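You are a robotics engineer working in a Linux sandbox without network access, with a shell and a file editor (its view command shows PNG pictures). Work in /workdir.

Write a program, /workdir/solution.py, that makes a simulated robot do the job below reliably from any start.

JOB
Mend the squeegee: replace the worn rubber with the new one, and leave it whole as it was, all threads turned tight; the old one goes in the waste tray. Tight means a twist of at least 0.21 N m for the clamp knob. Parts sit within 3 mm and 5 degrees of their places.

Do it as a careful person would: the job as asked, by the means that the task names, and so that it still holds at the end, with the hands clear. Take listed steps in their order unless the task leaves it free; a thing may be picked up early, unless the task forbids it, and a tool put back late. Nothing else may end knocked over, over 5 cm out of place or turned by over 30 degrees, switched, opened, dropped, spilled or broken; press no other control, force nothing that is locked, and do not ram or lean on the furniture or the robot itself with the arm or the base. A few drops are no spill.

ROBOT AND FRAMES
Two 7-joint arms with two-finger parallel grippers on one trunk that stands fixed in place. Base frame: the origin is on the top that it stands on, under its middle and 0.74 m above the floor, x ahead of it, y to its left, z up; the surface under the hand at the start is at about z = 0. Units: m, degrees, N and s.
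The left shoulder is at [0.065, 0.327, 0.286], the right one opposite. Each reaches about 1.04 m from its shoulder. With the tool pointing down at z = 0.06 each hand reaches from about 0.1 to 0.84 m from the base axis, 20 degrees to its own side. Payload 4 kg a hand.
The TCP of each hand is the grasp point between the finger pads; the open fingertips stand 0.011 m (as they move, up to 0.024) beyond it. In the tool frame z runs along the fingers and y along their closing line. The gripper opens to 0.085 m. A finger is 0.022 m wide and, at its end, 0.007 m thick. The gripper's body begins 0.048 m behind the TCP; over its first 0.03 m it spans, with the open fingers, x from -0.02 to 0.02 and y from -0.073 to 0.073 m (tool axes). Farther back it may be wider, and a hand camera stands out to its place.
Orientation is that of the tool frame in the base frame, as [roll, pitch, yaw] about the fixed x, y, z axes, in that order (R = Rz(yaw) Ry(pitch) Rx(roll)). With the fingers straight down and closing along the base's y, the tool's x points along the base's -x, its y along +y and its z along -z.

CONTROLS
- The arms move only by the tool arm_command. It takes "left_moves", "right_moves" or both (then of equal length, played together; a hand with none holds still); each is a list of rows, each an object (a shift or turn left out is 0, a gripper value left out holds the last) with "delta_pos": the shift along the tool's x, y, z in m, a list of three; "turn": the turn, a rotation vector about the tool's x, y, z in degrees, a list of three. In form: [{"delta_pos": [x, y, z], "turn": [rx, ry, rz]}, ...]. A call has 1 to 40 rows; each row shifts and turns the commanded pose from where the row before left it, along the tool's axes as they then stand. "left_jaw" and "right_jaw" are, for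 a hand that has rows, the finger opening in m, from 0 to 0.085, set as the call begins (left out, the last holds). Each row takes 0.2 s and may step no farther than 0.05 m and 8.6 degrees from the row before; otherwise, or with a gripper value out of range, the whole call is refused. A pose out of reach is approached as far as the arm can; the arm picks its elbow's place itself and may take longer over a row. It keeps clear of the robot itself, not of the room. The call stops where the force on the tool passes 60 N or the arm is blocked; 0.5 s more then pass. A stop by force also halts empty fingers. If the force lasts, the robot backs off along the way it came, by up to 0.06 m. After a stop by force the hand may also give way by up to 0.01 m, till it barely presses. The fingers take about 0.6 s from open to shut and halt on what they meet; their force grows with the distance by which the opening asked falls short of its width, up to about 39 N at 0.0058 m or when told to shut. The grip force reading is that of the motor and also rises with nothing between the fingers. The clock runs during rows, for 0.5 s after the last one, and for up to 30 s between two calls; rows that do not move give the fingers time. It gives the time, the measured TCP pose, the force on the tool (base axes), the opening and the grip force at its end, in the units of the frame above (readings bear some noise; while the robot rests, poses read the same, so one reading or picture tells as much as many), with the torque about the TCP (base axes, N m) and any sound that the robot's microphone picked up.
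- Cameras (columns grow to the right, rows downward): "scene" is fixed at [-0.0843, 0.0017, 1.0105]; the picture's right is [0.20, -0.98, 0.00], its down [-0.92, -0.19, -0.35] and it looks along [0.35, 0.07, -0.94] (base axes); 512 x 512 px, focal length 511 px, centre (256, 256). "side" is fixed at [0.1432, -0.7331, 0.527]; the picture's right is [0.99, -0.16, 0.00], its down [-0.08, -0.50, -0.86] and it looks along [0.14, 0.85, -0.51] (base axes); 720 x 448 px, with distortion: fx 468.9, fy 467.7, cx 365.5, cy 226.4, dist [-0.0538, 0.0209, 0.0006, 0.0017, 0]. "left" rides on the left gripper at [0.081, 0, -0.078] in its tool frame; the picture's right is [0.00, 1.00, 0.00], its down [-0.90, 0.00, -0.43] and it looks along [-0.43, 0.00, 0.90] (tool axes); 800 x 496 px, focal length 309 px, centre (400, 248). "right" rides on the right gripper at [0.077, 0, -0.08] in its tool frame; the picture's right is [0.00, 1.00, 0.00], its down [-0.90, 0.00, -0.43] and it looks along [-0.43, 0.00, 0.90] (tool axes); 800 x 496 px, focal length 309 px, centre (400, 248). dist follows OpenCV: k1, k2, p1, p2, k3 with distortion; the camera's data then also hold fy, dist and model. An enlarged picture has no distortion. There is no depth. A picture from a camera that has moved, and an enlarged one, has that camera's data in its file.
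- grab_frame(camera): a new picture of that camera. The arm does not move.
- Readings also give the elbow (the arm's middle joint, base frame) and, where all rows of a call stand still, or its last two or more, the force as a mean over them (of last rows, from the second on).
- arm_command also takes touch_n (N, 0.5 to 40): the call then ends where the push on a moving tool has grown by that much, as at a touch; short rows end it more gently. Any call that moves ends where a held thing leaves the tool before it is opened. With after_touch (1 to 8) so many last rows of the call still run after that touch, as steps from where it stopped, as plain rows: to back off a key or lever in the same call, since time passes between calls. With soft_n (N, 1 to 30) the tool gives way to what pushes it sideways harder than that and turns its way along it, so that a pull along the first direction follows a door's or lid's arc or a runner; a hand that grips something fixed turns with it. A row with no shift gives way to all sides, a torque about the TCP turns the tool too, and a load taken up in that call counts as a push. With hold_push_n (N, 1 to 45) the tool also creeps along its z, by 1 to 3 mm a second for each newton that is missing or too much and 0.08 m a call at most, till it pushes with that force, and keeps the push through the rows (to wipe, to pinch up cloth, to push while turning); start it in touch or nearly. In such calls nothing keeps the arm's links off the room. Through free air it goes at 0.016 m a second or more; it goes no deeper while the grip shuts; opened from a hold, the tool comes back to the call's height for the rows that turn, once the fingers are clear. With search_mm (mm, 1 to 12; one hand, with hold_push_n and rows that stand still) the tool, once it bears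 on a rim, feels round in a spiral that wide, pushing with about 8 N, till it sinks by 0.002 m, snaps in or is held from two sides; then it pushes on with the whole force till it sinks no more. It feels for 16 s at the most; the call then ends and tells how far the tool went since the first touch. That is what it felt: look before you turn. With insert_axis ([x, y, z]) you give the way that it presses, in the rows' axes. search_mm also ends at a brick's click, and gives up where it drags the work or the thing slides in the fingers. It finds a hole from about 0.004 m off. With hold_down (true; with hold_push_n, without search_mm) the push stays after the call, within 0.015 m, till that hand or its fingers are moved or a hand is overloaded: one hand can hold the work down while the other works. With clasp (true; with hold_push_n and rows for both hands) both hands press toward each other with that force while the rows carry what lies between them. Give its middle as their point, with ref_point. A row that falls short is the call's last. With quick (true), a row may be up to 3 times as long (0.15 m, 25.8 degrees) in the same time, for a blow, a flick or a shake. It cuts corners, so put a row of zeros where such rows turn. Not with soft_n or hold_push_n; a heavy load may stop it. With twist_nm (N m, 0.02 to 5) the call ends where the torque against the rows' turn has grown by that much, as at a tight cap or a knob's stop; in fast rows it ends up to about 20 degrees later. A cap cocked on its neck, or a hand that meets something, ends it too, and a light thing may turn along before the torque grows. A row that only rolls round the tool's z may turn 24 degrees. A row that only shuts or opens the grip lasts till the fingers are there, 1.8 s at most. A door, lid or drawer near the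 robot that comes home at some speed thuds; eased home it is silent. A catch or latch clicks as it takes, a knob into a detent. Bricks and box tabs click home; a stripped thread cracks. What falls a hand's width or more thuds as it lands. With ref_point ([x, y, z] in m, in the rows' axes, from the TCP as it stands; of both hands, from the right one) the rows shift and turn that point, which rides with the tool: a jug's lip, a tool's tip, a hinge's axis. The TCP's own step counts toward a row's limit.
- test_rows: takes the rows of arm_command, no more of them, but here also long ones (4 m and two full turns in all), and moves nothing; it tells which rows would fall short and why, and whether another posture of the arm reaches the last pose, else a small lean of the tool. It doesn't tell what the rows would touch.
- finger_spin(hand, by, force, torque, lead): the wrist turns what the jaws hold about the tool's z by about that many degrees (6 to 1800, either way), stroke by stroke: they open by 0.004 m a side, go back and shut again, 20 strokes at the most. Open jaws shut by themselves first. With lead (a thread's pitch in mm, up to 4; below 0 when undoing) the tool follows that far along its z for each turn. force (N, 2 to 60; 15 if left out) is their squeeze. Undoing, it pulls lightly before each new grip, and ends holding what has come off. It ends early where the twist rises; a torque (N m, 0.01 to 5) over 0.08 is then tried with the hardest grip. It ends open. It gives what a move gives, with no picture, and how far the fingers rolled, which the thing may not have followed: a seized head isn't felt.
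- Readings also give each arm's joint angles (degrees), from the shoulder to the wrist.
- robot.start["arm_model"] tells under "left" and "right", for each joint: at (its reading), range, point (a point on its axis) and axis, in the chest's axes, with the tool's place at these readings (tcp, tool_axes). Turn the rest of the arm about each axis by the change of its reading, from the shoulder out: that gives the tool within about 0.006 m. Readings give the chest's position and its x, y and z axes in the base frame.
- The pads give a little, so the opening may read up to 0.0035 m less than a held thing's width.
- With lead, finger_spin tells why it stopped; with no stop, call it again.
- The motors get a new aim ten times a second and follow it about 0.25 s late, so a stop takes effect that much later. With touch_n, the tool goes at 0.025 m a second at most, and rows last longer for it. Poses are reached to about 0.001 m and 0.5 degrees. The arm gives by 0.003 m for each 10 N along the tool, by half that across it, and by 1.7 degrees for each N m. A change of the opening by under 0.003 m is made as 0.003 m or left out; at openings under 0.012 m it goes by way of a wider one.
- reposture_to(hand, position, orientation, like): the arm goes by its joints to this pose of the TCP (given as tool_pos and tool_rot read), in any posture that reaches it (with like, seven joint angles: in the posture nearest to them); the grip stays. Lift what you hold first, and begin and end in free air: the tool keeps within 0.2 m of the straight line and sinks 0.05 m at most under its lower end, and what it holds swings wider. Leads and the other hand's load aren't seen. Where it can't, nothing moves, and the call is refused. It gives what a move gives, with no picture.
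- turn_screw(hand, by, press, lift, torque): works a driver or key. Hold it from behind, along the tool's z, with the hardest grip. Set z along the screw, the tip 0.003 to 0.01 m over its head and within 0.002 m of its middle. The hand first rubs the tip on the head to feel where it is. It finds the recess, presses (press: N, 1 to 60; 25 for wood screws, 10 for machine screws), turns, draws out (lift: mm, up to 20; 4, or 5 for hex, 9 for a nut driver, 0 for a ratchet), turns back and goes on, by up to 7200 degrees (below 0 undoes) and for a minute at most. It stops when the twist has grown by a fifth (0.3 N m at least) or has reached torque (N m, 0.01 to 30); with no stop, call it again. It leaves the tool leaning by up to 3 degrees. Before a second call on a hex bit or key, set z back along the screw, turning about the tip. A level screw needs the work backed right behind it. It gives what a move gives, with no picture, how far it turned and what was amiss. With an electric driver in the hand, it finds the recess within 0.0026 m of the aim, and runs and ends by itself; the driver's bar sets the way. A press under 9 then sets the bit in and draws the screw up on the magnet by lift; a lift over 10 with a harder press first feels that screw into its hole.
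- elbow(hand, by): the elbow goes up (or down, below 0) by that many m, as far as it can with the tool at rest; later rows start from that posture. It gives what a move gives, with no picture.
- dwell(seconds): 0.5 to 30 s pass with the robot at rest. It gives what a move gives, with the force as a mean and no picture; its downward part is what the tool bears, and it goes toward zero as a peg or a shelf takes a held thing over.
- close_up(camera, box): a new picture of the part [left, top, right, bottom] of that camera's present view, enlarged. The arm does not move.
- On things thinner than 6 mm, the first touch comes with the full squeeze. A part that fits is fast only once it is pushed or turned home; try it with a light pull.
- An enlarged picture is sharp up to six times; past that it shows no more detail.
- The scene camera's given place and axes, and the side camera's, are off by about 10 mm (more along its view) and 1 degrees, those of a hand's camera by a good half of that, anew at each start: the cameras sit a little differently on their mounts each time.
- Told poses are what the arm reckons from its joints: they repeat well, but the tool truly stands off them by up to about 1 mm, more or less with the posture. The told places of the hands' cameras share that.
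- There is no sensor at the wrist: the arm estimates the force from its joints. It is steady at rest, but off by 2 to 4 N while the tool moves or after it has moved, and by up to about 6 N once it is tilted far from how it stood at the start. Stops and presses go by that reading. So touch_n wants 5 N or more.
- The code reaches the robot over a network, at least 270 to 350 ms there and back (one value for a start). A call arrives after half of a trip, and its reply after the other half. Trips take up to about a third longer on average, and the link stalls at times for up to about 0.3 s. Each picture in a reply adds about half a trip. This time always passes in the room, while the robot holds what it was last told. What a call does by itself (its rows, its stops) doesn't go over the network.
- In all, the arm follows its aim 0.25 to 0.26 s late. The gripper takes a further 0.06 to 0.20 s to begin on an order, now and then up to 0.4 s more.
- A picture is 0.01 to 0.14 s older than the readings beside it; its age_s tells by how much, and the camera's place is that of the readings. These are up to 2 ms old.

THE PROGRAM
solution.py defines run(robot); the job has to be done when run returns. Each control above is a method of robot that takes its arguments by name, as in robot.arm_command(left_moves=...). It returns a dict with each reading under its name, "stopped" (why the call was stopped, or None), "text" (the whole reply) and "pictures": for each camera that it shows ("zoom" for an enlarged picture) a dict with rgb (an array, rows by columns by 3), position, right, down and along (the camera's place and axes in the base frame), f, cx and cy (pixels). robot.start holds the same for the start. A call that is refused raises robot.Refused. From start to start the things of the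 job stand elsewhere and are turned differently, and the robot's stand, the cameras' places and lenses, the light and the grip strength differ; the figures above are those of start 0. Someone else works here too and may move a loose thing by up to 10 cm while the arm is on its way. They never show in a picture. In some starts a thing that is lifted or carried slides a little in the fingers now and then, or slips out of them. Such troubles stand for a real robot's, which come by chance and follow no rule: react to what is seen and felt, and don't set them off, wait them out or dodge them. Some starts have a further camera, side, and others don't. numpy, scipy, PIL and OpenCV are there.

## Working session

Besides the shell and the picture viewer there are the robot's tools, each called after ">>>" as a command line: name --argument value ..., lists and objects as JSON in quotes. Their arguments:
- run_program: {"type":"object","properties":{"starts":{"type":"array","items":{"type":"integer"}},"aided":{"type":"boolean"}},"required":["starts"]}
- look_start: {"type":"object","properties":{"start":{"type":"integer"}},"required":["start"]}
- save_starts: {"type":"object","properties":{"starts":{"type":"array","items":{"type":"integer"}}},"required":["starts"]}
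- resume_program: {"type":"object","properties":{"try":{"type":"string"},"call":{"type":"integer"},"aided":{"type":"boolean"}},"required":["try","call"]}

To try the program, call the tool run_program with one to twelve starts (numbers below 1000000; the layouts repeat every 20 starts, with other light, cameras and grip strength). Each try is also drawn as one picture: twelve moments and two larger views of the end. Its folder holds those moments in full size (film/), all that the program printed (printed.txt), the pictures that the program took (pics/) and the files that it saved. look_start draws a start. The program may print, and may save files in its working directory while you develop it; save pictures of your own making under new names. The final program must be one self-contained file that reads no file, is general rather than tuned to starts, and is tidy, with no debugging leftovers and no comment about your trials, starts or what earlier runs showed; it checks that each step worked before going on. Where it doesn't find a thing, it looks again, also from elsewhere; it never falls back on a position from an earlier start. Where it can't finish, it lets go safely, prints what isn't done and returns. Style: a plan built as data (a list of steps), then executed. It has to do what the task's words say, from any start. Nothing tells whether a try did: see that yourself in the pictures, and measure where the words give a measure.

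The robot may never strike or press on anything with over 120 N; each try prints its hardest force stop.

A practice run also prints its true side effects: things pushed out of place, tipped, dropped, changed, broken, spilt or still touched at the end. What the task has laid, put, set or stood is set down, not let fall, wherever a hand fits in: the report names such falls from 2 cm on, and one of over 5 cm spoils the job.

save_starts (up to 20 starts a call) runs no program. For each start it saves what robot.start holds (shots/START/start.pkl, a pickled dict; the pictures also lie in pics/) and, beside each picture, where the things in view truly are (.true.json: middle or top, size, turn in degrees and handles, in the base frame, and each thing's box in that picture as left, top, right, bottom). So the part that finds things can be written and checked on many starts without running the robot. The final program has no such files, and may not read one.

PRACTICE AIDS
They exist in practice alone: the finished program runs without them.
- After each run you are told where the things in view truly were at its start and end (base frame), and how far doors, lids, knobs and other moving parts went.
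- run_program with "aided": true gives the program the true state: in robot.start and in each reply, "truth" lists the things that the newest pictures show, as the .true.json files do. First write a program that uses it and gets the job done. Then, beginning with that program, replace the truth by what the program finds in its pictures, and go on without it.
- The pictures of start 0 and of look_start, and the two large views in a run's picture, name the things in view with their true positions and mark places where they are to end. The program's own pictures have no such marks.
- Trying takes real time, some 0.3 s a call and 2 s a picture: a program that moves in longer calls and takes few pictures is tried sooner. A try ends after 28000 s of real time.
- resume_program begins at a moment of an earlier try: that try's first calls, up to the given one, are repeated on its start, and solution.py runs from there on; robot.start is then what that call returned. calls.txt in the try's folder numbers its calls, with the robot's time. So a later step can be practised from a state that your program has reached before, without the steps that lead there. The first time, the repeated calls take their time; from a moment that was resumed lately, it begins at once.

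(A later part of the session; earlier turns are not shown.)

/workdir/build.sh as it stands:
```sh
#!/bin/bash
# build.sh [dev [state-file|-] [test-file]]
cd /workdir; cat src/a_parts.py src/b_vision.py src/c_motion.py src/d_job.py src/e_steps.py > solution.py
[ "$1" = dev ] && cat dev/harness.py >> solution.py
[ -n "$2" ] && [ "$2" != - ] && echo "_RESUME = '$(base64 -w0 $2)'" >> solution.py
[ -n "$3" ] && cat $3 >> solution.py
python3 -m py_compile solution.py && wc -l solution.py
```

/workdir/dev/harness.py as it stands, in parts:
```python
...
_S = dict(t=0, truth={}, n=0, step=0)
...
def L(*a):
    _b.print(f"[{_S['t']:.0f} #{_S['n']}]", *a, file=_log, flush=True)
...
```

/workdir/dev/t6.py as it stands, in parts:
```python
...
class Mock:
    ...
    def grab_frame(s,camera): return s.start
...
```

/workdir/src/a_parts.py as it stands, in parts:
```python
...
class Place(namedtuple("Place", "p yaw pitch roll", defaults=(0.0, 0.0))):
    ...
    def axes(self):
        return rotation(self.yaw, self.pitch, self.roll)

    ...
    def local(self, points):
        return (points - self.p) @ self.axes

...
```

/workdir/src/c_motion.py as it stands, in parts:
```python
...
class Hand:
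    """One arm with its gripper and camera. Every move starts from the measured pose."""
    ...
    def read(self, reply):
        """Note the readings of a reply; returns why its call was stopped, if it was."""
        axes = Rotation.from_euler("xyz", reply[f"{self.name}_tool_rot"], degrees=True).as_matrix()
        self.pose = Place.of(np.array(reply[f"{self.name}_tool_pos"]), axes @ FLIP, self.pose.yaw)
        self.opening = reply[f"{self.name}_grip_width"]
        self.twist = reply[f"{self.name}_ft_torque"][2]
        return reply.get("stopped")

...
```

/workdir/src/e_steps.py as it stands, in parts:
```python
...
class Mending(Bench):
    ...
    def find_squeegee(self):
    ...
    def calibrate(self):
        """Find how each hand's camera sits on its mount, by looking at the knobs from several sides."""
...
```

```bash
cd /workdir && ls runs | tail -12; cut -c1-260 runs/014_start14/log.txt | grep -v rolls | head -220
```

```text
011_start0
011_start7
012_start0
012_start7
013_start14
013_start18
013_start3
013_start7
014_start11
014_start12
014_start14
014_start3
[0 #0] ## 1. find the squeegee
[0 #0]   state 1 find_squeegee
[2 #1]   state 1 new
[13 #2]   straightened right [-1, 3, 7, 94, 0, 83, 60]
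[14 #3]   state 1 new
[19 #4]   straightened left [30, 4, -9, 93, 0, 84, 60]
[24 #7]   retired right [-36, 1, 40, 96, -1, 83, 61]
[31 #10]   retired left [-30, 2, 46, 96, -1, 83, 62]
[31 #11] ## 2. calibrate the hands' cameras
[31 #11]   state 2 new
[75 #36]   retired right [-15, 2, 62, 96, -2, 83, 63]
[101 #55]   cal [218.6 -39.1   0. ] -90.21 [([0.22, -0.04, 0.032], -90.0)] [array([ 1.8, -3.6, -2.7,  0.5,  0. , -5.6]), array([ 0.8, 10.5,  5.8,  7.4, -3.1, -3.7])] [-1.1 -4.3  0. ]
[101 #55] ## 3. find the new rubber and the waste tray
[101 #55]   state 3 find_supplies
[101 #55]   spot new rubber at [257.4 216.4  24. ] ypr -79.4 -0.0 -0.0 ASKEW ERR [-4.6  1.4  0. ] 0.6 tilt 0
[101 #55]   spot waste tray at [ 242.8 -356.    30. ] ypr -89.0 -0.0 -0.0 ASKEW ERR [-1.2 -1.   0. ] 0.0 tilt 0
[101 #55] ## 4. take off the first knob
[101 #55]   state 4 new
[118 #61]   retired left [-13, 2, 65, 96, -2, 83, 62]
[118 #62]   choose right cost 2.8 ([227.0, 27.0, 66.0], -120, 0, 0) ([99.0, 131.0, 32.0], 0, 0, 0)
[134 #71]   sight first knob at [228.7  25.2  55. ] ypr 0.0 0.0 0.0 ERR [ 0.7 -0.8 -0.5] -90.0 tilt 0
[138 #73]   lower [ 0.2  0.3 -0. ] [-0.3 -0.3  0.1] [65, 32, 1, 115, -1, 33, -4]
[254 #111]   > finger_spin fingers rolled: -120.0 | strokes: 2 | stopped: it has come off its thread and is still held
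[255 #113]   in hand w=0.0308 [  2.1  -0.1 -10.9] [ 0.3 -0.1 -0.2] first knob at [229.8  24.4  65.4] ypr 0.0 -0.0 0.0 ERR [ 1.8 -0.6 -1.1] -48.0 tilt 1
[261 #116]   in hand w=0.0308 [  2.3  -0.1 -11.2] [ 0.4 -0.1 -0.2] first knob at [ 99.1 130.7  30.6] ypr 0.5 -0.1 -0.1 ERR [ 2.1 -0.3 -1.9] -48.5 tilt 1
[264 #118]   settle [-0.5  0.3 -0.3] [-0.3 -0.3 -0.2]
[267 #119]   > arm_command stopped in row 7 (right hand): touch
[267 #119]   lower [-0.2  0.4  2.4] [0.2 0.1 0. ] [76, 43, -14, 102, 16, 36, 81]
[270 #122]   sight first knob at [ 97.6 131.8  21. ] ypr 0.0 0.0 0.0 ERR [ 0.6 -0.2 -0.5] -48.0 tilt 0
[270 #122] ## 5. take off the second knob
[270 #122]   state 5 new
[270 #123]   choose right cost 4.2 ([226.0, -105.0, 66.0], -120, 0, 0) ([159.0, 181.0, 32.0], 0, 0, 0)
[281 #129]   sight second knob at [ 228.6 -107.    55. ] ypr 0.0 0.0 0.0 ERR [-0.4 -0.  -0.5] -90.0 tilt 0
[285 #131]   lower [0.2 0.3 0.2] [-0.2 -0.1  0.2] [62, 24, 11, 136, -12, 21, 20]
[401 #169]   > finger_spin fingers rolled: -120.0 | strokes: 2 | stopped: it has come off its thread and is still held
[402 #171]   in hand w=0.0304 [  1.9   0.1 -10.9] [0.1 0.  0.3] second knob at [ 230.7 -106.7   65.5] ypr 0.0 0.0 0.0 ERR [ 1.7 -0.7 -1. ] -45.0 tilt 1
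[409 #174]   in hand w=0.0304 [  1.9   0.  -11. ] [ 0.1 -0.   0.5] second knob at [158.3 181.6  30.4] ypr 0.1 -0.1 0.5 ERR [ 2.3 -0.3 -1.1] -44.9 tilt 0
[413 #176]   settle [-0.   0.2  0.2] [ 0.  -0.1  0. ]
[416 #177]   > arm_command stopped in row 7 (right hand): touch
[416 #177]   lower [-1.  -0.2  2.7] [ 0.  -0.1  0. ] [58, 54, -38, 90, 40, 50, 70]
[419 #180]   sight second knob at [157.4 180.7  21. ] ypr 0.0 0.0 0.0 ERR [ 1.4 -0.3 -0.5] -44.0 tilt 0
[419 #180] ## 6. lift off the clamp bar
[419 #180]   state 6 clear_away
[433 #186]   retired right [-44, 1, 32, 96, -1, 83, 60]
[433 #187]   choose left cost 4.0 ([213.0, -47.0, 60.0], 90, 0, 0) ([108.0, -137.0, 31.0], 90, 0, 0)
[445 #193]   sight clamp bar at [212.6 -40.   34.5] ypr -90.3 0.0 0.0 ERR [-1.4  1.   0. ] -0.3 tilt 0
[449 #195]   lower [-0.2 -0.1 -0.2] [-0.1 -0.2  0.1] [67, 34, -1, 113, 1, 33, 22]
[450 #197]   in hand w=0.014 [  7.    1.2 -26.5] [-180.1   -0.1   -0.1] clamp bar at [211.  -40.   34.3] ypr -90.4 -0.1 -0.1 ERR [-2.   1.  -0.2] -0.4 tilt 0
[456 #200]   in hand w=0.014 [  7.1   1.1 -26.6] [-180.1   -0.    -0.2] clamp bar at [ 106.5 -127.2   33.6] ypr -90.3 -0.1 -0.4 ERR [-1.5  0.8 -0.9] -0.3 tilt 0
[460 #202]   settle [ 0.5 -0.3 -0.4] [-0.  -0.3  0.1]
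[464 #203]   > arm_command stopped in row 17 (left hand): touch
[464 #203]   lower [ 0.7 -0.7  3.9] [-0.   0.  -0.3] [84, 43, -1, 102, 2, 36, 5]
[467 #206]   sight clamp bar at [ 108.1 -128.7    5. ] ypr -90.3 0.0 0.0 ERR [-1.9  0.3 -0.5] -0.3 tilt 0
[467 #206] ## 7. lay the worn rubber in the waste tray
[467 #206]   state 7 throw_out_worn
[467 #207]   choose left cost 13.0 ([188.0, -47.0, 44.0], 90, 10, 0) ([243.0, -364.0, 28.0], 91, 10, 0)
[472 #210]   sight waste tray at [ 242.7 -354.3   30. ] ypr -89.3 0.0 0.0 ERR [-1.3  0.7  0. ] -0.3 tilt 0
[477 #213]   sight worn rubber at [188.2 -40.8  30. ] ypr -90.3 0.0 0.0 ERR [-1.8  0.2 -0. ] -0.3 tilt 0
[481 #215]   lower [ 0.1 -0.1  0. ] [-0.1  0.3 -0.2] [64, 33, -7, 125, 0, 13, 22]
[483 #217]   in hand w=0.048 [ 11.2   0.7 -13. ] [-180.2   10.    -0.2] worn rubber at [187.2 -39.5  29.4] ypr -90.8 -0.4 0.2 ERR [-1.8  1.5 -0.6] -0.8 tilt 0
[492 #221]   in hand w=0.048 [ 11.5   0.9 -14. ] [-180.2    9.9   -0.4] worn rubber at [ 242.4 -352.2   47.8] ypr -89.3 -0.2 -0.1 ERR [-1.6  1.8 -1.2] -0.3 tilt 0
[496 #223]   settle [ 0.3 -0.5 -0. ] [ 0.1 -0.2 -0.2]
[500 #224]   > arm_command stopped in row 19 (left hand): touch
[500 #224]   lower [0.1 1.  2.5] [0.1 0.3 0.2] [74, 64, -1, 51, -2, 55, 16]
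[504 #227]   sight worn rubber at [ 242.2 -352.9   10. ] ypr -88.9 0.0 0.0 ERR [-0.8  1.1 -4. ] 0.1 tilt 0
[506 #229]   sight waste tray at [ 242.6 -354.8   30. ] ypr -89.3 0.0 0.0 ERR [-1.4  1.2  0. ] -0.3 tilt 0
[506 #229] ## 8. lay the new rubber in the holder
[506 #229]   state 8 seat
[519 #234]   retired left [-20, 1, 57, 96, -1, 83, 62]
[519 #235]   choose right cost 6.5 ([256.0, 224.0, 36.0], -79, 0, 0) ([188.0, -31.0, 42.0], -90, 0, 0)
[533 #242]   sight new rubber at [262.8 214.3  24. ] ypr -79.7 0.0 0.0 ERR [ 0.8 -0.7 -0. ] 0.3 tilt 0
[537 #244]   lower [-0.   0.3 -0.4] [-0.1 -0.3 -0.3] [58, 56, -23, 73, 23, 56, 15]
[539 #246]   in hand w=0.0476 [  9.2   0.1 -12.3] [ 0.1 -0.1 -0.2] new rubber at [263.1 213.9  24.7] ypr -79.8 -0.1 -0.3 ERR [ 1.  -1.1  0.7] 0.2 tilt 0
[546 #249]   in hand w=0.0476 [  9.1   0.1 -12.6] [ 0.2 -0.1 -0.3] new rubber at [188.2 -37.9  56.5] ypr -90.0 0.0 0.1 ERR [ 0.2 -0.9  0.5] 0.0 tilt 1
[550 #251]   settle [-0.5 -0.3 -0.4] [ 0.2  0.1 -0.2]
[554 #252]   > arm_command stopped in row 13 (right hand): touch
[555 #253]   > arm_command stopped in row 2 (right hand): touch
[555 #253]   lower [ 0.3  0.6 10. ] [ 0.2  0.1 -0.2] [53, 32, -18, 128, 24, 23, -1]
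[557 #255]   in hand w=0.0476 [  9.1   0.1 -12.7] [ 0.2 -0.1 -0.4] new rubber at [187.9 -39.   55.3] ypr -90.1 0.3 -0.2 ERR [ 0.8 -1.   0.3] -0.1 tilt 0
[557 #255]   settle [-0.4 -0.1  0. ] [ 0.1  0.3 -0.2]
[561 #256]   > arm_command stopped in row 11 (right hand): touch
[562 #257]   > arm_command stopped in row 3 (right hand): touch
[562 #257]   lower [-0.   0.6 10.2] [-0.2 -0.1 -0. ] [54, 32, -17, 128, 24, 24, -2]
[564 #259]   in hand w=0.0476 [  9.1   0.1 -12.6] [ 0.2 -0.1 -0.5] new rubber at [187.8 -39.   55.6] ypr -90.5 0.1 0.1 ERR [ 0.8 -1.   0.6] 0.5 tilt 1
[566 #260]   settle [ 0.4 -0.2  0.1] [ 0.3 -0.1 -0.1]
[570 #261]   > arm_command stopped in row 12 (right hand): touch
[571 #262]   > arm_command stopped in row 4 (right hand): touch
[571 #262]   lower [ 0.7 -0.2  8.1] [-0.1  0.  -0. ] [54, 32, -17, 128, 25, 23, -2]
[573 #264]   in hand w=0.0476 [  9.1   0.1 -12.7] [ 0.2  0.2 -0.6] new rubber at [188.3 -39.1  55.5] ypr -90.4 0.4 -0.0 ERR [ 0.3 -1.1  0.5] -0.4 tilt 1
[577 #266]   settle [-0.4  0.3 -0.1] [ 0.2 -0.2 -0.1]
[580 #267]   > arm_command stopped in row 12 (right hand): touch
[582 #268]   > arm_command stopped in row 4 (right hand): touch
[582 #268]   lower [-0.1  0.5  8.8] [0.2 0.7 0.1] [54, 32, -17, 128, 25, 22, -2]
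[583 #270]   in hand w=0.0476 [  9.2   0.1 -12.7] [ 0.2  0.3 -0.7] new rubber at [188.2 -37.2  55.2] ypr -90.5 0.3 0.2 ERR [ 0.2 -0.2  0.2] 0.5 tilt 1
[587 #272]   settle [ 0.1 -1.   0.5] [-0.3  0.2  0. ]
[590 #273]   > arm_command stopped in row 12 (right hand): touch
[592 #274]   > arm_command stopped in row 3 (right hand): touch
[593 #275]   > arm_command stopped in row 2 (right hand): touch
[593 #275]   lower [-0.1  0.8  9.8] [ 0.4  0.1 -0.2] [54, 32, -18, 128, 24, 24, -2]
[595 #277]   in hand w=0.0476 [  9.2   0.1 -12.5] [ 0.2  0.4 -0.8] new rubber at [188.8 -37.9  54.9] ypr -90.3 0.0 -0.1 ERR [-0.2 -0.9  0.9] -0.3 tilt 1
[599 #279]   settle [ 0.   0.4 -0.9] [-0.  -0.1 -0.2]
[602 #280]   > arm_command stopped in row 12 (right hand): touch
[604 #281]   > arm_command stopped in row 3 (right hand): touch
[604 #281]   lower [ 0.5  0.4 10.1] [0.1 0.2 0.1] [55, 32, -17, 128, 25, 24, -3]
[606 #282] ##    the new rubber did not go into its seat
[608 #283]   > arm_command stopped in row 8 (right hand): touch
[610 #284]   > arm_command stopped in row 2 (right hand): touch
[611 #285]   > arm_command stopped in row 2 (right hand): touch
[611 #285]   lower [ 0.4  0.7 28.8] [ 0.1 -0.6 -0. ] [55, 32, -17, 128, 25, 24, -3]
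[618 #291]   sight new rubber at [188.9 -38.3  32.6] ypr -89.8 1.5 1.3 ASKEW ERR [ 0.  -0.2 -0.4] 0.2 tilt 2
[618 #291]   state 8 seat
[618 #292]   choose right cost 12.0 ([189.0, -31.0, 45.0], -90, 1, 1) ([188.0, -31.0, 42.0], -90, 0, 0)
[624 #297]   sight new rubber at [189.1 -38.5  33. ] ypr -89.8 1.8 0.2 ASKEW ERR [ 0.2 -0.4 -0. ] 0.2 tilt 2
[628 #299]   lower [ 0.  -0.2  0.1] [-0.1  0.  -0. ] [54, 32, -16, 130, 26, 18, -2]
[632 #302]   in hand w=0.0476 [ 8.2  0.1 -9.4] [ 0.3 -0.8 -0.2] new rubber at [188.9 -38.6  34. ] ypr -89.7 1.4 0.2 ASKEW ERR [-0.1 -0.5  1. ] 0.3 tilt 2
[635 #305]   in hand w=0.0476 [  8.1   0.1 -10.2] [ 0.3 -0.7 -0.3] new rubber at [187.6 -38.3  52. ] ypr -90.2 0.3 -0.2 ASKEW ERR [ 0.6 -0.3  0. ] -0.2 tilt 1
[638 #306]   settle [ 0.2 -0.2 -0.3] [ 0.1 -0.2  0. ]
[640 #307]   > arm_command stopped in row 10 (right hand): touch
[642 #308]   > arm_command stopped in row 3 (right hand): touch
[642 #308]   lower [ 0.4 -0.6  8.7] [-0.  0.  0.] [54, 32, -17, 129, 25, 21, -2]
[644 #310]   in hand w=0.0476 [  8.2   0.1 -10.1] [ 0.3 -0.5 -0.4] new rubber at [188.3 -38.4  51.3] ypr -90.3 0.3 0.0 ASKEW ERR [ 0.3 -0.3  0.3] -0.3 tilt 0
[646 #311]   settle [ 0.   0.  -0.1] [-0.   0.1 -0.1]
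[649 #312]   > arm_command stopped in row 10 (right hand): touch
[650 #313]   > arm_command stopped in row 2 (right hand): touch
[650 #313]   lower [ 0.4 -0.2  9.8] [ 0.1 -0.6  0. ] [54, 32, -17, 128, 24, 23, -2]
[652 #315]   in hand w=0.0476 [  8.2   0.1 -10.2] [ 0.3 -0.3 -0.4] new rubber at [188.4 -39.1  52. ] ypr -90.3 -0.1 0.0 ASKEW ERR [ 0.4 -1.1  1. ] -0.3 tilt 0
[656 #317]   settle [-0.1  0.4 -0.4] [ 0.1  0.2 -0.1]
[658 #318]   > arm_command stopped in row 11 (right hand): touch
[660 #319]   > arm_command stopped in row 3 (right hand): touch
[660 #319]   lower [ 0.1 -0.3  7.6] [ 0.3 -0.5 -0. ] [54, 32, -17, 128, 25, 23, -2]
[662 #321]   in hand w=0.0476 [  8.2   0.1 -10.2] [ 0.3 -0.4 -0.6] new rubber at [187.2 -39.8  52.4] ypr -90.5 -0.4 -0.0 ASKEW ERR [ 0.2 -0.9  0.4] 0.5 tilt 0
[666 #323]   settle [ 0.   0.1 -0.1] [ 0.3  0.1 -0.3]
[669 #324]   > arm_command stopped in row 11 (right hand): touch
[670 #325]   > arm_command stopped in row 4 (right hand): touch
[670 #325]   lower [0.1 0.4 9.5] [0.1 0.2 0.1] [55, 32, -16, 129, 25, 22, -2]
[672 #327]   in hand w=0.0476 [  8.2   0.1 -10.2] [ 0.2 -0.2 -0.6] new rubber at [188.7 -37.3  51. ] ypr -90.2 0.6 0.2 ASKEW ERR [ 0.8 -1.2  1. ] -0.2 tilt 1
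[674 #328]   settle [-0.2  0.1  0.3] [ 0.1 -0.4  0.2]
[677 #329]   > arm_command stopped in row 10 (right hand): touch
[678 #330]   > arm_command stopped in row 3 (right hand): touch
[680 #331]   > arm_command stopped in row 2 (right hand): touch
[680 #331]   lower [-0.3 -0.4  8.6] [0.  0.2 0.1] [54, 32, -16, 129, 25, 22, -3]
[681 #333]   in hand w=0.0476 [  8.3   0.1 -10.1] [ 0.2  0.  -0.7] new rubber at [188.6 -38.9  52.3] ypr -90.2 0.3 -0.2 ASKEW ERR [ 0.6 -0.8  0.3] -0.2 tilt 0
[684 #334]   settle [ 0.2 -0.2 -0.4] [ 0.  -0.2 -0. ]
[686 #335]   > arm_command stopped in row 10 (right hand): touch
[688 #336]   > arm_command stopped in row 3 (right hand): touch
[688 #336]   lower [ 0.5 -0.5  9.8] [ 0.1  0.1 -0. ] [55, 32, -17, 129, 25, 22, -3]
[690 #337] ##    the new rubber did not go into its seat
[692 #338]   > arm_command stopped in row 8 (right hand): touch
[694 #339]   > arm_command stopped in row 2 (right hand): touch
[695 #340]   > arm_command stopped in row 3 (right hand): touch
[695 #340]   lower [ 0.2 -0.8 23. ] [ 0.2  0.5 -0.2] [54, 32, -16, 129, 26, 21, -3]
[698 #343]   sight new rubber at [189.3 -39.3  30. ] ypr -89.9 0.0 0.0 ERR [ 0.3 -0.3 -0. ] 0.1 tilt 0
[698 #343]   state 8 seat
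[698 #343] ## 9. put the clamp bar back
[698 #343]   state 9 seat
[710 #348]   retired right [-42, 2, 33, 96, -1, 83, 61]
[710 #349]   choose left cost 0.3 ([108.0, -137.0, 31.0], 90, 0, 0) ([213.0, -47.0, 60.0], 90, 0, 0)
[721 #356]   stud [226.7  26.2  49. ] [-0.1 -0.6  0. ]
[721 #358]   stud [ 225.8 -105.8   49. ] [-0.5 -0.6  0. ]
[721 #358]   holder [218.2 -39.7   0. ] -90.40 [([0.22, -0.041, 0.032], -90.0)]
[726 #361]   sight clamp bar at [ 108.4 -128.6    5. ] ypr -90.4 0.0 0.0 ERR [-1.6  0.4 -0.5] -0.4 tilt 0
[730 #363]   lower [-0.1  0.4  0. ] [ 0.2 -0.2  0.3] [78, 43, -9, 101, 9, 37, -2]
[731 #365]   in hand w=0.014 [  6.7   1.1 -26.4] [-180.3   -0.    -0.1] clamp bar at [ 106.6 -128.2    4.6] ypr -90.6 0.1 -0.3 ERR [-1.4  0.8 -0.9] -0.6 tilt 0
[736 #368]   in hand w=0.014 [  6.7   1.1 -30.1] [-180.3   -1.    -0.2] clamp bar at [211.4 -38.1  60. ] ypr -90.6 -1.2 -0.1 ERR [-1.6  1.1 -0.5] -0.6 tilt 1
[740 #370]   settle [-0.5 -0.7 -0.1] [-0.2  0.1 -0.1]
[744 #371]   > arm_command stopped in row 15 (left hand): touch
[744 #371]   lower [-0.1  0.3  4.1] [-0.2  0.1 -0.1] [62, 34, -9, 112, 10, 35, 13]
[747 #374]   sight clamp bar at [211.8 -38.5  34.5] ypr -90.6 0.0 0.0 ERR [-1.2  0.5  0. ] -0.6 tilt 0
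[747 #374] ## 10. put the first knob on
[747 #374]   state 10 put_on
[759 #379]   retired left [-28, 1, 48, 96, -1, 83, 61]
[759 #380]   choose right cost 0.5 ([98.0, 132.0, 32.0], 0, 0, 0) ([227.0, 26.0, 72.0], 0, 0, 0)
[771 #386]   stud [228.9  25.   48. ] [ 2.2 -1.2  0. ]
[775 #389]   sight first knob at [ 97.5 131.8  21. ] ypr 0.0 0.0 0.0 ERR [ 0.5 -0.2 -0.5] -48.0 tilt 0
[779 #391]   lower [ 0.9 -0.1 -0.2] [0. 0. 0.] [65, 47, -31, 102, 35, 41, 65]
[780 #393]   in hand w=0.0308 [ -0.5   0.  -11.1] [ 0.   0.  -0.1] first knob at [ 97.3 132.1  21. ] ypr 0.0 0.0 0.0 ERR [ 0.3 -0.9 -0.5] -48.0 tilt 0
[786 #396]   in hand w=0.0308 [ -0.2  -0.  -11.4] [ 0.1  0.  -0.1] first knob at [229.8  25.5  80.4] ypr 0.1 -0.3 -0.3 ERR [ 0.9 -0.6 -0.1] -47.9 tilt 0
[789 #398]   settle [-0.2  0.5  0.5] [0.1 0.1 0.1]
[793 #399]   > arm_command stopped in row 12 (right hand): touch
[793 #399]   lower [-0.   0.4  3.2] [0.1 0.  0.1] [39, 37, -36, 114, 34, 39, 83]
[796 #402]   sight first knob at [228.1  25.3  61.5] ypr 0.0 0.0 0.0 ERR [ 0.1 -0.7 -0. ] -47.0 tilt 0
[796 #402] ## 11. turn the first knob tight
[796 #402]   state 11 turn_tight
[796 #403]   choose right cost 0.0 ([228.0, 25.0, 72.0], 0, 0, 0) ([228.0, 25.0, 72.0], 0, 0, 0)
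[796 #404]   sight first knob at [228.   25.4  61.5] ypr 0.0 0.0 0.0 ERR [ 0.  -0.6  0. ] -47.0 tilt 0
[801 #406]   lower [ 1.   0.  -0.5] [0.1 0.1 0.1] [39, 38, -36, 114, 34, 39, 83]
[965 #501]   sight first knob at [229.2  24.6  55. ] ypr 0.0 0.0 0.0 ERR [ 1.2 -0.4 -0.5] 9.0 tilt 0
[965 #501] ##    the first knob has not come down on the bar
[968 #503]   state 11 turn_tight
[968 #504]   choose right cost 2.8 ([229.0, 25.0, 66.0], -100, 0, 0) ([99.0, 121.0, 32.0], 20, 0, 0)
[971 #506]   sight first knob at [229.   24.7  55. ] ypr 0.0 0.0 0.0 ERR [ 1.  -0.3 -0.5] 9.0 tilt 0
[975 #508]   lower [-0.3 -0.1  0.2] [ 0.   0.  -0.3] [33, 42, -47, 114, 45, 43, -27]
[1084 #546]   > finger_spin fingers rolled: -120.0 | strokes: 2 | stopped: it has come off its thread and is still held
[1086 #548]   in hand w=0.0295 [  2.4  -0.1 -11.7] [-20.1  -0.3   0.1] first knob at [230.7  25.2  64.9] ypr 0.0 0.0 0.0 ERR [ 1.7  0.2 -1.6] 86.0 tilt 0
[1091 #551]   in hand w=0.0295 [  2.6  -0.  -11.9] [-20.1  -0.3   0.1] first knob at [ 98.7 121.3  30.6] ypr 0.1 -0.1 0.0 ERR [ 2.7  0.3 -1.9] 86.1 tilt 0
[1093 #552]   settle [-0.4  0.2 -0. ] [ 0.2 -0.2  0.2]
[1096 #553]   lower [ 0.8 -0.4  2.1] [-0.3  0.3 -0.1] [76, 42, -13, 104, 15, 35, 101]
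[1103 #559]   sight first knob at [ 98.2 120.2  21. ] ypr 0.0 0.0 0.0 ERR [ 1.2 -0.8 -0.5] 86.0 tilt 0
[1103 #560]   choose right cost 0.0 ([98.0, 120.0, 32.0], 20, 0, 0) ([227.0, 26.0, 72.0], 20, 0, 0)
[1107 #563]   stud [229.5  24.4  48. ] [ 2.8 -1.8  0. ]
[1111 #566]   sight first knob at [ 98.2 119.8  21. ] ypr 0.0 0.0 0.0 ERR [ 1.2 -1.2 -0.5] 86.0 tilt 0
[1114 #568]   lower [-0.6  0.2  0.2] [-0.1  0.1 -0.1] [76, 42, -14, 105, 16, 35, 100]
[1116 #570]   in hand w=0.0295 [  0.3  -0.  -11.1] [-19.8  -0.1   0. ] first knob at [ 98.2 120.2  21. ] ypr -0.0 0.0 0.0 ERR [ 1.2 -0.8 -0.5] 86.0 tilt 0
[1121 #573]   in hand w=0.0295 [  2.5  -0.  -11.4] [-19.7  -0.1   0. ] first knob at [231.3  25.2  80.6] ypr 0.1 0.0 -0.0 ERR [ 2.3  0.2 -2.9] 88.1 tilt 0
[1125 #575]   settle [-0.1  0.2  0.4] [-0.1  0.1  0. ]
[1128 #576]   > arm_command stopped in row 10 (right hand): touch
[1130 #577]   > arm_command stopped in row 5 (right hand): touch
[1130 #577]   lower [0.9 1.4 1. ] [-0.2 -0.   0. ] [53, 33, -16, 115, 15, 34, 121]
[1137 #583]   sight first knob at [227.9  24.7  61.5] ypr 0.0 0.0 0.0 ERR [-0.1 -0.3  0. ] 88.0 tilt 0
[1137 #584]   choose right cost 0.0 ([228.0, 25.0, 72.0], 20, 0, 0) ([228.0, 25.0, 72.0], 20, 0, 0)
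[1137 #585]   sight first knob at [228.1  24.8  61.5] ypr 0.0 0.0 0.0 ERR [ 0.1 -0.2  0. ] 88.0 tilt 0
[1141 #587]   lower [ 0.2 -0.2 -0.1] [-0.2  0.   0. ] [53, 33, -16, 115, 16, 34, 120]
[1290 #669]   sight first knob at [228.4  24.6  55. ] ypr 0.0 0.0 0.0 ERR [ 0.4 -0.4 -0.5] -52.0 tilt 0
[1290 #669] ## 12. put the second knob on
[1290 #669]   state 12 put_on
[1290 #670]   choose right cost 0.3 ([157.0, 181.0, 32.0], 0, 0, 0) ([226.0, -106.0, 72.0], 0, 0, 0)
[1293 #672]   stud [ 228.2 -107.4   48. ] [ 2.4 -1.6  0. ]
[1298 #675]   sight second knob at [156.9 180.8  21. ] ypr 0.0 0.0 0.0 ERR [ 0.9 -0.2 -0.5] -44.0 tilt 0
[1302 #677]   lower [-0.1  0.3 -0. ] [0.1 0.1 0. ] [48, 64, -60, 89, 60, 64, 57]
[1304 #679]   in hand w=0.0304 [  0.5   0.  -10.6] [ 0.3 -0.1 -0.1] second knob at [157.1 181.1  21. ] ypr 0.0 -0.0 0.0 ERR [ 1.1  0.1 -0.5] -44.0 tilt 0
```

```bash
cd /workdir && cat dev/tools.py; cat dev/t10.py; ls runs/014_start3 | head -30; head -c 1500 runs/014_start3/calls.txt
```

```text
import pickle, glob, numpy as np, cv2
from PIL import Image
def load(run, pat):
    return [pickle.load(open(f,'rb')) for f in sorted(glob.glob(f'/workdir/runs/{run}/v*{pat}*.pkl'))]
def sheet(ims, cols, sc=1.0, out='/tmp/a.png'):
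    ims=[cv2.resize(np.ascontiguousarray(i if i.ndim==3 else np.dstack([i]*3)),None,fx=sc,fy=sc,interpolation=cv2.INTER_AREA if sc<1 else cv2.INTER_CUBIC) for i in ims]
    h=max(i.shape[0] for i in ims); w=max(i.shape[1] for i in ims)
    M=np.zeros((h*((len(ims)+cols-1)//cols),w*cols,3),np.uint8)
    for k,i in enumerate(ims): M[(k//cols)*h:(k//cols)*h+i.shape[0],(k%cols)*w:(k%cols)*w+i.shape[1]]=i
    Image.fromarray(M).save(out)
def src():
    return ''.join(open(f'/workdir/src/{f}.py').read() for f in ('a_parts','b_vision','c_motion','d_job','e_steps'))
def wload(run, n, View):
    d=pickle.load(open(f'/workdir/runs/{run}/w{n:04d}.pkl','rb')); v=View.__new__(View); v.__dict__.update(d['view']); v.rgb=v.rgb.astype(np.float32); v.truth=d['truth']; v.around=d['around']
    G=View.__init__.__globals__
    if len(v.tool)==3: v.tool=(G['Place'].of(v.tool[0],v.tool[1]@G['FLIP'],0),v.tool[2])
    else: v.tool=(G['Place'](*v.tool[0]),v.tool[1])
    return v
def wims(run, ns):
    return [pickle.load(open(f'/workdir/runs/{run}/w{n:04d}.pkl','rb'))['view']['rgb'] for n in ns]
from tools import *
import os,re
exec(src())
np.set_printoptions(precision=1,suppress=True,linewidth=170)
def gather(run):
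    log=open(f'../runs/{run}/log.txt').read(); last=int(re.search(r'#(\d+)\]   cal',log).group(1))
    ns=sorted(int(f[1:5]) for f in os.listdir(f'../runs/{run}') if f.startswith('w') and f.endswith('pkl'))
    hands={}; rest=[]
    for n in ns:
        v=wload(run,n,View); key=tuple(np.round(v.tool[0].local(v.told[1])[[0,2]]*1e3,1).tolist())+(float(v.focal*0),)
        if n>last: rest.append((n,key,v)); continue
        ks=[np.array(k) for k in v.around[0]]
        hands.setdefault(key,[]).extend((v,i,v.pixel(r[0])) for i,r in enumerate(find_rings(v,k,.045) for k in ks) if r)
    return hands,rest,ks
def solve(sightings,knobs,sm,sr,st,sd):
    def misses(values):
        errors=[]
        for view,index,pixel in sightings:
            view.correct(values[:6]); errors+=list(view.on_level(pixel,KNOB_TOP)[:2]-values[6:].reshape(2,2)[index])
        return np.r_[np.array(errors)/sm,values[:3]/sr,values[3:6]/st,(apart(values[6:8],values[8:])-.132)/sd]
    fit=least_squares(misses,np.r_[np.zeros(6),knobs[0][:2],knobs[1][:2]],x_scale=1e-3)
    return fit.x[:6],fit.x[6:].reshape(2,2),fit.fun[:-7]*sm
if __name__=='__main__':
  import sys
  for run in sys.argv[1:]:
    hands,rest,ks=gather(run)
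    for key,S in hands.items():
        print(run,key,len(S))
        for prm in ((.0003,.012,.008,1),(.0005,.006,np.array([.0035,.0035,.006]),.0002)):
            c,k,res=solve(S,ks,*prm); errs=[]
            for n,kk,v in rest:
                if kk!=key or not v.around or np.ndim(v.around[0])!=1 or v.around[1]!=0.06: continue
                v.correct(c); t=min(v.truth['clamp knob'],key=lambda t:apart(t['centre'],v.around[0])); z={.045:.055,.011:.021}.get(t['centre'][2],.0615)
                r=find_rings(v,at(t['centre'],z),.005)
                if r: errs.append(v.tool[0].axes.T@(r[0]-at(t['centre'],z))*1e3)
            print('   ',c*1e3,k.ravel()*1e3,'d %.1f'%(apart(*k)*1e3),'res %.2f'%(np.abs(res).max()*1e3),'err(tool)',np.mean(errs,0) if errs else None,len(errs))
calls.txt
film
film.png
log.txt
pics
printed.txt
solution.py
state0000.z
state0001.z
state0003.z
state0011.z
state0053.z
state0105.z
state0158.z
state0175.z
state0207.z
state0267.z
state0324.z
state0341.z
state0409.z
state0476.z
state0543.z
state0610.z
state0677.z
state0745.z
state0767.z
state0824.z
state0892.z
state0959.z
state1026.z
1 1.5 s arm_command
2 6.8 s reposture_to
3 8.0 s arm_command
4 19.7 s reposture_to
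5 20.1 s grab_frame
6 22.3 s arm_command
7 24.4 s arm_command
8 26.6 s arm_command
9 28.7 s arm_command
10 30.8 s arm_command
11 31.3 s grab_frame
12 31.9 s test_rows
13 34.3 s arm_command
14 36.5 s arm_command
15 38.8 s arm_command
16 40.7 s arm_command
17 41.0 s close_up
18 41.8 s test_rows
19 43.4 s arm_command
20 43.8 s close_up
21 44.4 s test_rows
22 47.9 s arm_command
23 48.2 s close_up
24 48.8 s test_rows
25 52.5 s arm_command
26 52.9 s close_up
27 53.5 s test_rows
28 55.2 s arm_command
29 55.5 s close_up
30 61.1 s arm_command
31 62.7 s arm_command
32 64.9 s arm_command
33 67.2 s arm_command
34 69.4 s arm_command
35 69.8 s test_rows
36 71.8 s arm_command
37 73.9 s arm_command
38 76.2 s arm_command
39 78.4 s arm_command
40 81.2 s arm_command
41 81.6 s close_up
42 82.3 s test_rows
43 84.1 s arm_command
44 84.4 s close_up
45 85.1 s test_rows
46 88.8 s arm_command
47 89.2 s close_up
48 89.7 s test_rows
49 93.2 s arm_command
50 93.5 s close_up
51 94.2 s test_rows
52 95.8 s arm_command
53 96.4 s close_up
54 97.3 s test_rows
55 102.6 s arm_command
56 102.9 s close_up
57 104.5 s arm_command
58 106.4 s arm_command
59 109.6 s arm_command
60 112.3 s arm_command
61 115.2 s arm_command
62 117.8 s arm_command
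63 120.8 s arm_command
64 123.4 s arm_command
65 126.3 s arm_command
66 129.2 s arm_command
67 132.0 s arm_command
68 134.7 s arm_command
69 137.4 s arm_command
70 140.2 s arm_command
71 142.9 s 
```

```bash
cd /workdir && cat > /tmp/test_cam.py <<'EOF'

def _TEST(job):
    job.find_squeegee()
    recs = []
    old_look = Hand.look
    def look(h, around=None, margin=0.03):
        before = h.pose
        rep = h.robot.grab_frame(camera=h.name)
        L('keys', [k for k in rep if k != 'pictures'], rep['text'][:300])
        v = old_look(h, around, margin)
        after = h.pose
        h.read(h.robot.dwell(seconds=0.5))
        L('  pose: cam-before', before.axes.T @ (after.p - before.p) * 1e3, np.subtract(after[1:], before[1:]), 'rest-before', (h.pose.p - before.p) * 1e3, 'mount', h.pose.local(v.told[1]) * 1e3, 'base', (after.p - h.pose.p) * 1e3, _S['j'][h.name])
        recs.append(dict(hand=h.name, n=_S['n'] - 1, rest=tuple(h.pose), before=tuple(before), cam=tuple(after), mount=h.mount))
        return v
    Hand.look = look
    job.hands = job.both
    job.calibrate()
    _pickle.dump(recs, open('recs.pkl', 'wb'))
EOF
./build.sh dev - /tmp/test_cam.py
```

```text
1558 solution.py
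```

>>> run_program --starts '[3,14]' --aided true

```text
start 3: the program ran to its end; ended at 116 s after 73 calls; force stops 0; side effects: none; picture: runs/015_start3/film.png
truly, at the start (base frame, m): new rubber middle [0.308, 0.435, 0.019], turned -79.0 degrees; clamp bar middle [0.364, 0.11, 0.04], turned -90.0 degrees; clamp knob middle [0.378, 0.176, 0.045], turned -90.0 degrees; clamp knob middle [0.378, 0.044, 0.045], turned -90.0 degrees; worn rubber middle [0.34, 0.11, 0.025], turned -90.0 degrees; waste top [0.249, -0.219, 0.004], turned -96.0 degrees; squeegee leaflet middle [0.576, 0.003, 0.133], turned -91.0 degrees; squeegee holder middle [0.37, 0.11, 0.032], turned -90.0 degrees; ribbed rest middle [0.308, 0.435, 0.007], turned -79.0 degrees; carton middle [0.72, -0.35, 0.04], turned -85.0 degrees; waste tray middle [0.249, -0.219, 0.015], turned -96.0 degrees
truly, at the end (base frame, m): new rubber middle [0.308, 0.435, 0.019], turned -79.0 degrees; clamp bar middle [0.364, 0.11, 0.04], turned -90.0 degrees; clamp knob middle [0.378, 0.176, 0.045], turned -90.0 degrees; clamp knob middle [0.378, 0.044, 0.045], turned -90.0 degrees; worn rubber middle [0.34, 0.11, 0.025], turned -90.0 degrees; waste top [0.249, -0.219, 0.004], turned -96.0 degrees; squeegee holder middle [0.37, 0.11, 0.032], turned -90.0 degrees; squeegee leaflet middle [0.576, 0.003, 0.133], turned -91.0 degrees; ribbed rest middle [0.308, 0.435, 0.007], turned -79.0 degrees; waste tray middle [0.249, -0.219, 0.015], turned -96.0 degrees
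real 84 robot 115.8

start 14: the program ran to its end; ended at 121 s after 75 calls; force stops 0; side effects: none; picture: runs/015_start14/film.png
truly, at the start (base frame, m): new rubber middle [0.262, 0.215, 0.019], turned -80.0 degrees; clamp bar middle [0.214, -0.04, 0.04], turned -90.0 degrees; clamp knob middle [0.228, 0.026, 0.045], turned -90.0 degrees; clamp knob middle [0.228, -0.106, 0.045], turned -90.0 degrees; worn rubber middle [0.19, -0.04, 0.025], turned -90.0 degrees; waste top [0.244, -0.355, 0.004], turned -89.0 degrees; carton middle [0.57, -0.5, 0.04], turned -85.0 degrees; squeegee leaflet middle [0.454, -0.063, 0.133], turned -91.0 degrees; squeegee holder middle [0.22, -0.04, 0.032], turned -90.0 degrees; ribbed rest middle [0.262, 0.215, 0.007], turned -80.0 degrees; waste tray middle [0.244, -0.355, 0.015], turned -89.0 degrees
truly, at the end (base frame, m): new rubber middle [0.262, 0.215, 0.019], turned -80.0 degrees; clamp bar middle [0.214, -0.04, 0.04], turned -90.0 degrees; clamp knob middle [0.228, 0.026, 0.045], turned -90.0 degrees; clamp knob middle [0.228, -0.106, 0.045], turned -90.0 degrees; worn rubber middle [0.19, -0.04, 0.025], turned -90.0 degrees; waste top [0.244, -0.355, 0.004], turned -89.0 degrees; squeegee holder middle [0.22, -0.04, 0.032], turned -90.0 degrees; squeegee leaflet middle [0.454, -0.063, 0.133], turned -91.0 degrees; ribbed rest middle [0.262, 0.215, 0.007], turned -80.0 degrees; waste tray middle [0.244, -0.355, 0.015], turned -89.0 degrees
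real 88 robot 120.3
```

```bash
cd /workdir && for s in 3 14; do cut -c1-330 runs/015_start$s/log.txt | grep -v keys; done; grep keys runs/015_start3/log.txt | head -2
```

```text
[2 #1]   state 0 new
[7 #2]   straightened right [23, 3, -4, 93, 0, 83, 60]
[8 #3]   state 0 new
[20 #4]   straightened left [1, 3, 9, 94, 0, 84, 60]
[27 #8]   retired right [-30, 1, 45, 96, -1, 83, 61]
[31 #10]   retired left [-34, 1, 42, 96, -1, 83, 60]
[44 #19]   pose: cam-before [-2.1 -1.3  0.2] [ 0.   0.1 -0.1] rest-before [0.1 0.  0.2] mount [-77.2  -1.7  79. ] base [ 1.2 -2.1  0. ] [26, 14, -16, 113, 4, 54, 47]
[48 #24]   pose: cam-before [-2.3 -1.  -0.2] [ 0.   0.1 -0.1] rest-before [0. 0. 0.] mount [-77.2  -1.4  79. ] base [ 1.  -2.3 -0.2] [26, 26, -12, 116, 8, 39, 47]
[55 #29]   pose: cam-before [-3.4  0.5 -0.4] [-0.1  0.  -0. ] rest-before [ 0.   0.1 -0.2] mount [-78.5   0.1  78.8] base [ 3.4 -0.6 -0.2] [45, 17, 10, 117, -4, 46, -33]
[61 #34]   pose: cam-before [-1.7  1.8  0.1] [-0.   0.1  0. ] rest-before [-0.1  0.   0.1] mount [-76.7   1.4  79. ] base [ 1.9  1.6 -0. ] [61, 26, 32, 120, -21, 40, -105]
[66 #39]   pose: cam-before [-1.7  2.1  0.1] [ 0.1  0.  -0. ] rest-before [ 0.1  0.  -0.1] mount [-76.7   1.4  79.2] base [2.  1.6 0.2] [64, 18, 36, 110, -12, 56, -111]
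[80 #44]   retired left [-14, 1, 62, 96, -1, 83, 62]
[94 #53]   pose: cam-before [-0.  -0.2  0.5] [0.  0.1 0.1] rest-before [-0.4 -0.1  0.5] mount [-76.9   0.   80.2] base [ 0.2  0.1 -0. ] [49, 35, -14, 80, 9, 67, 26]
[98 #58]   pose: cam-before [-0.4  0.1  0.6] [0.  0.1 0.1] rest-before [-0.1  0.2  0.4] mount [-77.1   0.1  80.3] base [0.2 0.2 0.2] [48, 42, -13, 85, 10, 55, 26]
[105 #63]   pose: cam-before [-0.5 -0.1 -0.3] [ 0.1 -0.   0. ] rest-before [0.1 0.  0. ] mount [-77.2  -0.3  79.9] base [ 0.4  0.1 -0.3] [64, 35, 10, 86, -6, 60, -53]
[111 #68]   pose: cam-before [-0.3 -0.3  0.2] [ 0.1 -0.1 -0. ] rest-before [0.2 0.  0.2] mount [-77.   -0.1  80.3] base [ 0.1 -0.3  0. ] [76, 42, 33, 89, -26, 57, -126]
[116 #73]   pose: cam-before [-0.1  0.  -0.4] [ 0.  0. -0.] rest-before [-0.2  0.1 -0.3] mount [-77.   -0.2  80.1] base [ 0.2 -0.2 -0.1] [75, 37, 35, 79, -22, 70, -128]
[116 #73]   cal [369.5 110.2   0. ] -89.95 [([0.37, 0.11, 0.032], -90.0)] [array([-2.3, -2.9, -1.3,  8.7, -4.4, -7.2]), array([-5.9, -9.2, -7.5, -2.4, -4.7,  1.4])] [-11.4   2.4   0. ]
[2 #1]   state 0 new
[13 #2]   straightened right [-1, 3, 7, 94, -1, 84, 60]
[14 #3]   state 0 new
[19 #4]   straightened left [30, 4, -9, 93, 0, 84, 60]
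[24 #7]   retired right [-35, 1, 40, 96, -1, 83, 61]
[31 #10]   retired left [-30, 1, 46, 96, -1, 83, 60]
[46 #20]   pose: cam-before [-0.7 -0.2  0.6] [0.  0.2 0.2] rest-before [0.1 0.2 0.3] mount [-77.   -0.3  80.5] base [-0.3  0.5  0.3] [42, 11, -28, 118, 6, 52, 17]
[50 #25]   pose: cam-before [-0.6 -0.1  0.6] [-0.1  0.2  0.2] rest-before [0.1 0.  0.2] mount [-77.2  -0.2  80.5] base [-0.2  0.6  0.4] [43, 23, -23, 124, 15, 36, 14]
[56 #30]   pose: cam-before [-0.5 -0.4 -0.4] [0.  0.3 0. ] rest-before [ 0.   0.  -0.1] mount [-76.9  -0.2  80. ] base [ 0.5  0.4 -0.3] [62, 13, -4, 123, 1, 44, -66]
[63 #35]   pose: cam-before [-0.2 -0.2  0.2] [ 0.1  0.1 -0.1] rest-before [0.  0.1 0. ] mount [-76.9   0.   80.3] base [ 0.2 -0.3  0.2] [78, 21, 18, 126, -11, 35, -142]
[68 #40]   pose: cam-before [-0.3  0.  -0.2] [-0.   0.2 -0.1] rest-before [-0.1 -0.1 -0.2] mount [-76.8   0.2  80.1] base [ 0.1 -0.2  0. ] [78, 11, 21, 117, -5, 53, -144]
[84 #46]   retired right [-14, 1, 63, 96, -1, 83, 62]
[99 #55]   pose: cam-before [1.8 0.3 0.1] [ 0.   0.3 -0.2] rest-before [0.3 0.5 0.1] mount [-76.5   1.2  79.3] base [-0.6  1.3  0. ] [55, 20, -20, 105, 8, 57, 11]
[103 #60]   pose: cam-before [1.1 0.6 0.4] [-0.1  0.1 -0.2] rest-before [-0.1 -0.2  0.3] mount [-76.5   1.3  79.4] base [-0.5  1.3  0.1] [53, 29, -17, 111, 13, 42, 12]
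[110 #65]   pose: cam-before [ 1.7 -1.  -0.7] [-0.1  0.2 -0. ] rest-before [ 0.1  0.  -0.2] mount [-75.9  -0.5  78.9] base [-1.8  0.9 -0.5] [72, 21, 4, 110, -2, 48, -67]
[116 #70]   pose: cam-before [ 0.5 -1.7  0.1] [-0.1  0.1  0.1] rest-before [0. 0. 0.] mount [-77.4  -1.3  79.3] base [-1.7 -0.5  0.1] [87, 28, 26, 114, -18, 42, -140]
[120 #75]   pose: cam-before [ 0.6 -1.5 -1.1] [-0.  -0.3 -0.2] rest-before [ 0.3  0.  -1. ] mount [-77.2  -1.4  79.2] base [-1.8 -0.6 -0.1] [87, 20, 30, 105, -12, 57, -143]
[120 #75]   cal [218.6 -39.    0. ] -90.12 [([0.22, -0.04, 0.032], -90.0)] [array([ 3.2, -3.2, -3.4,  0.6,  0.3, -5. ]), array([ 3.1, 11.2,  4.6,  7.3, -2.6, -3.5])] [-1.2 -4.4  0. ]
[41 #17] keys ['stopped', 'text', 'taken', 'truth'] taken
[46 #22] keys ['stopped', 'text', 'taken', 'truth'] taken
```

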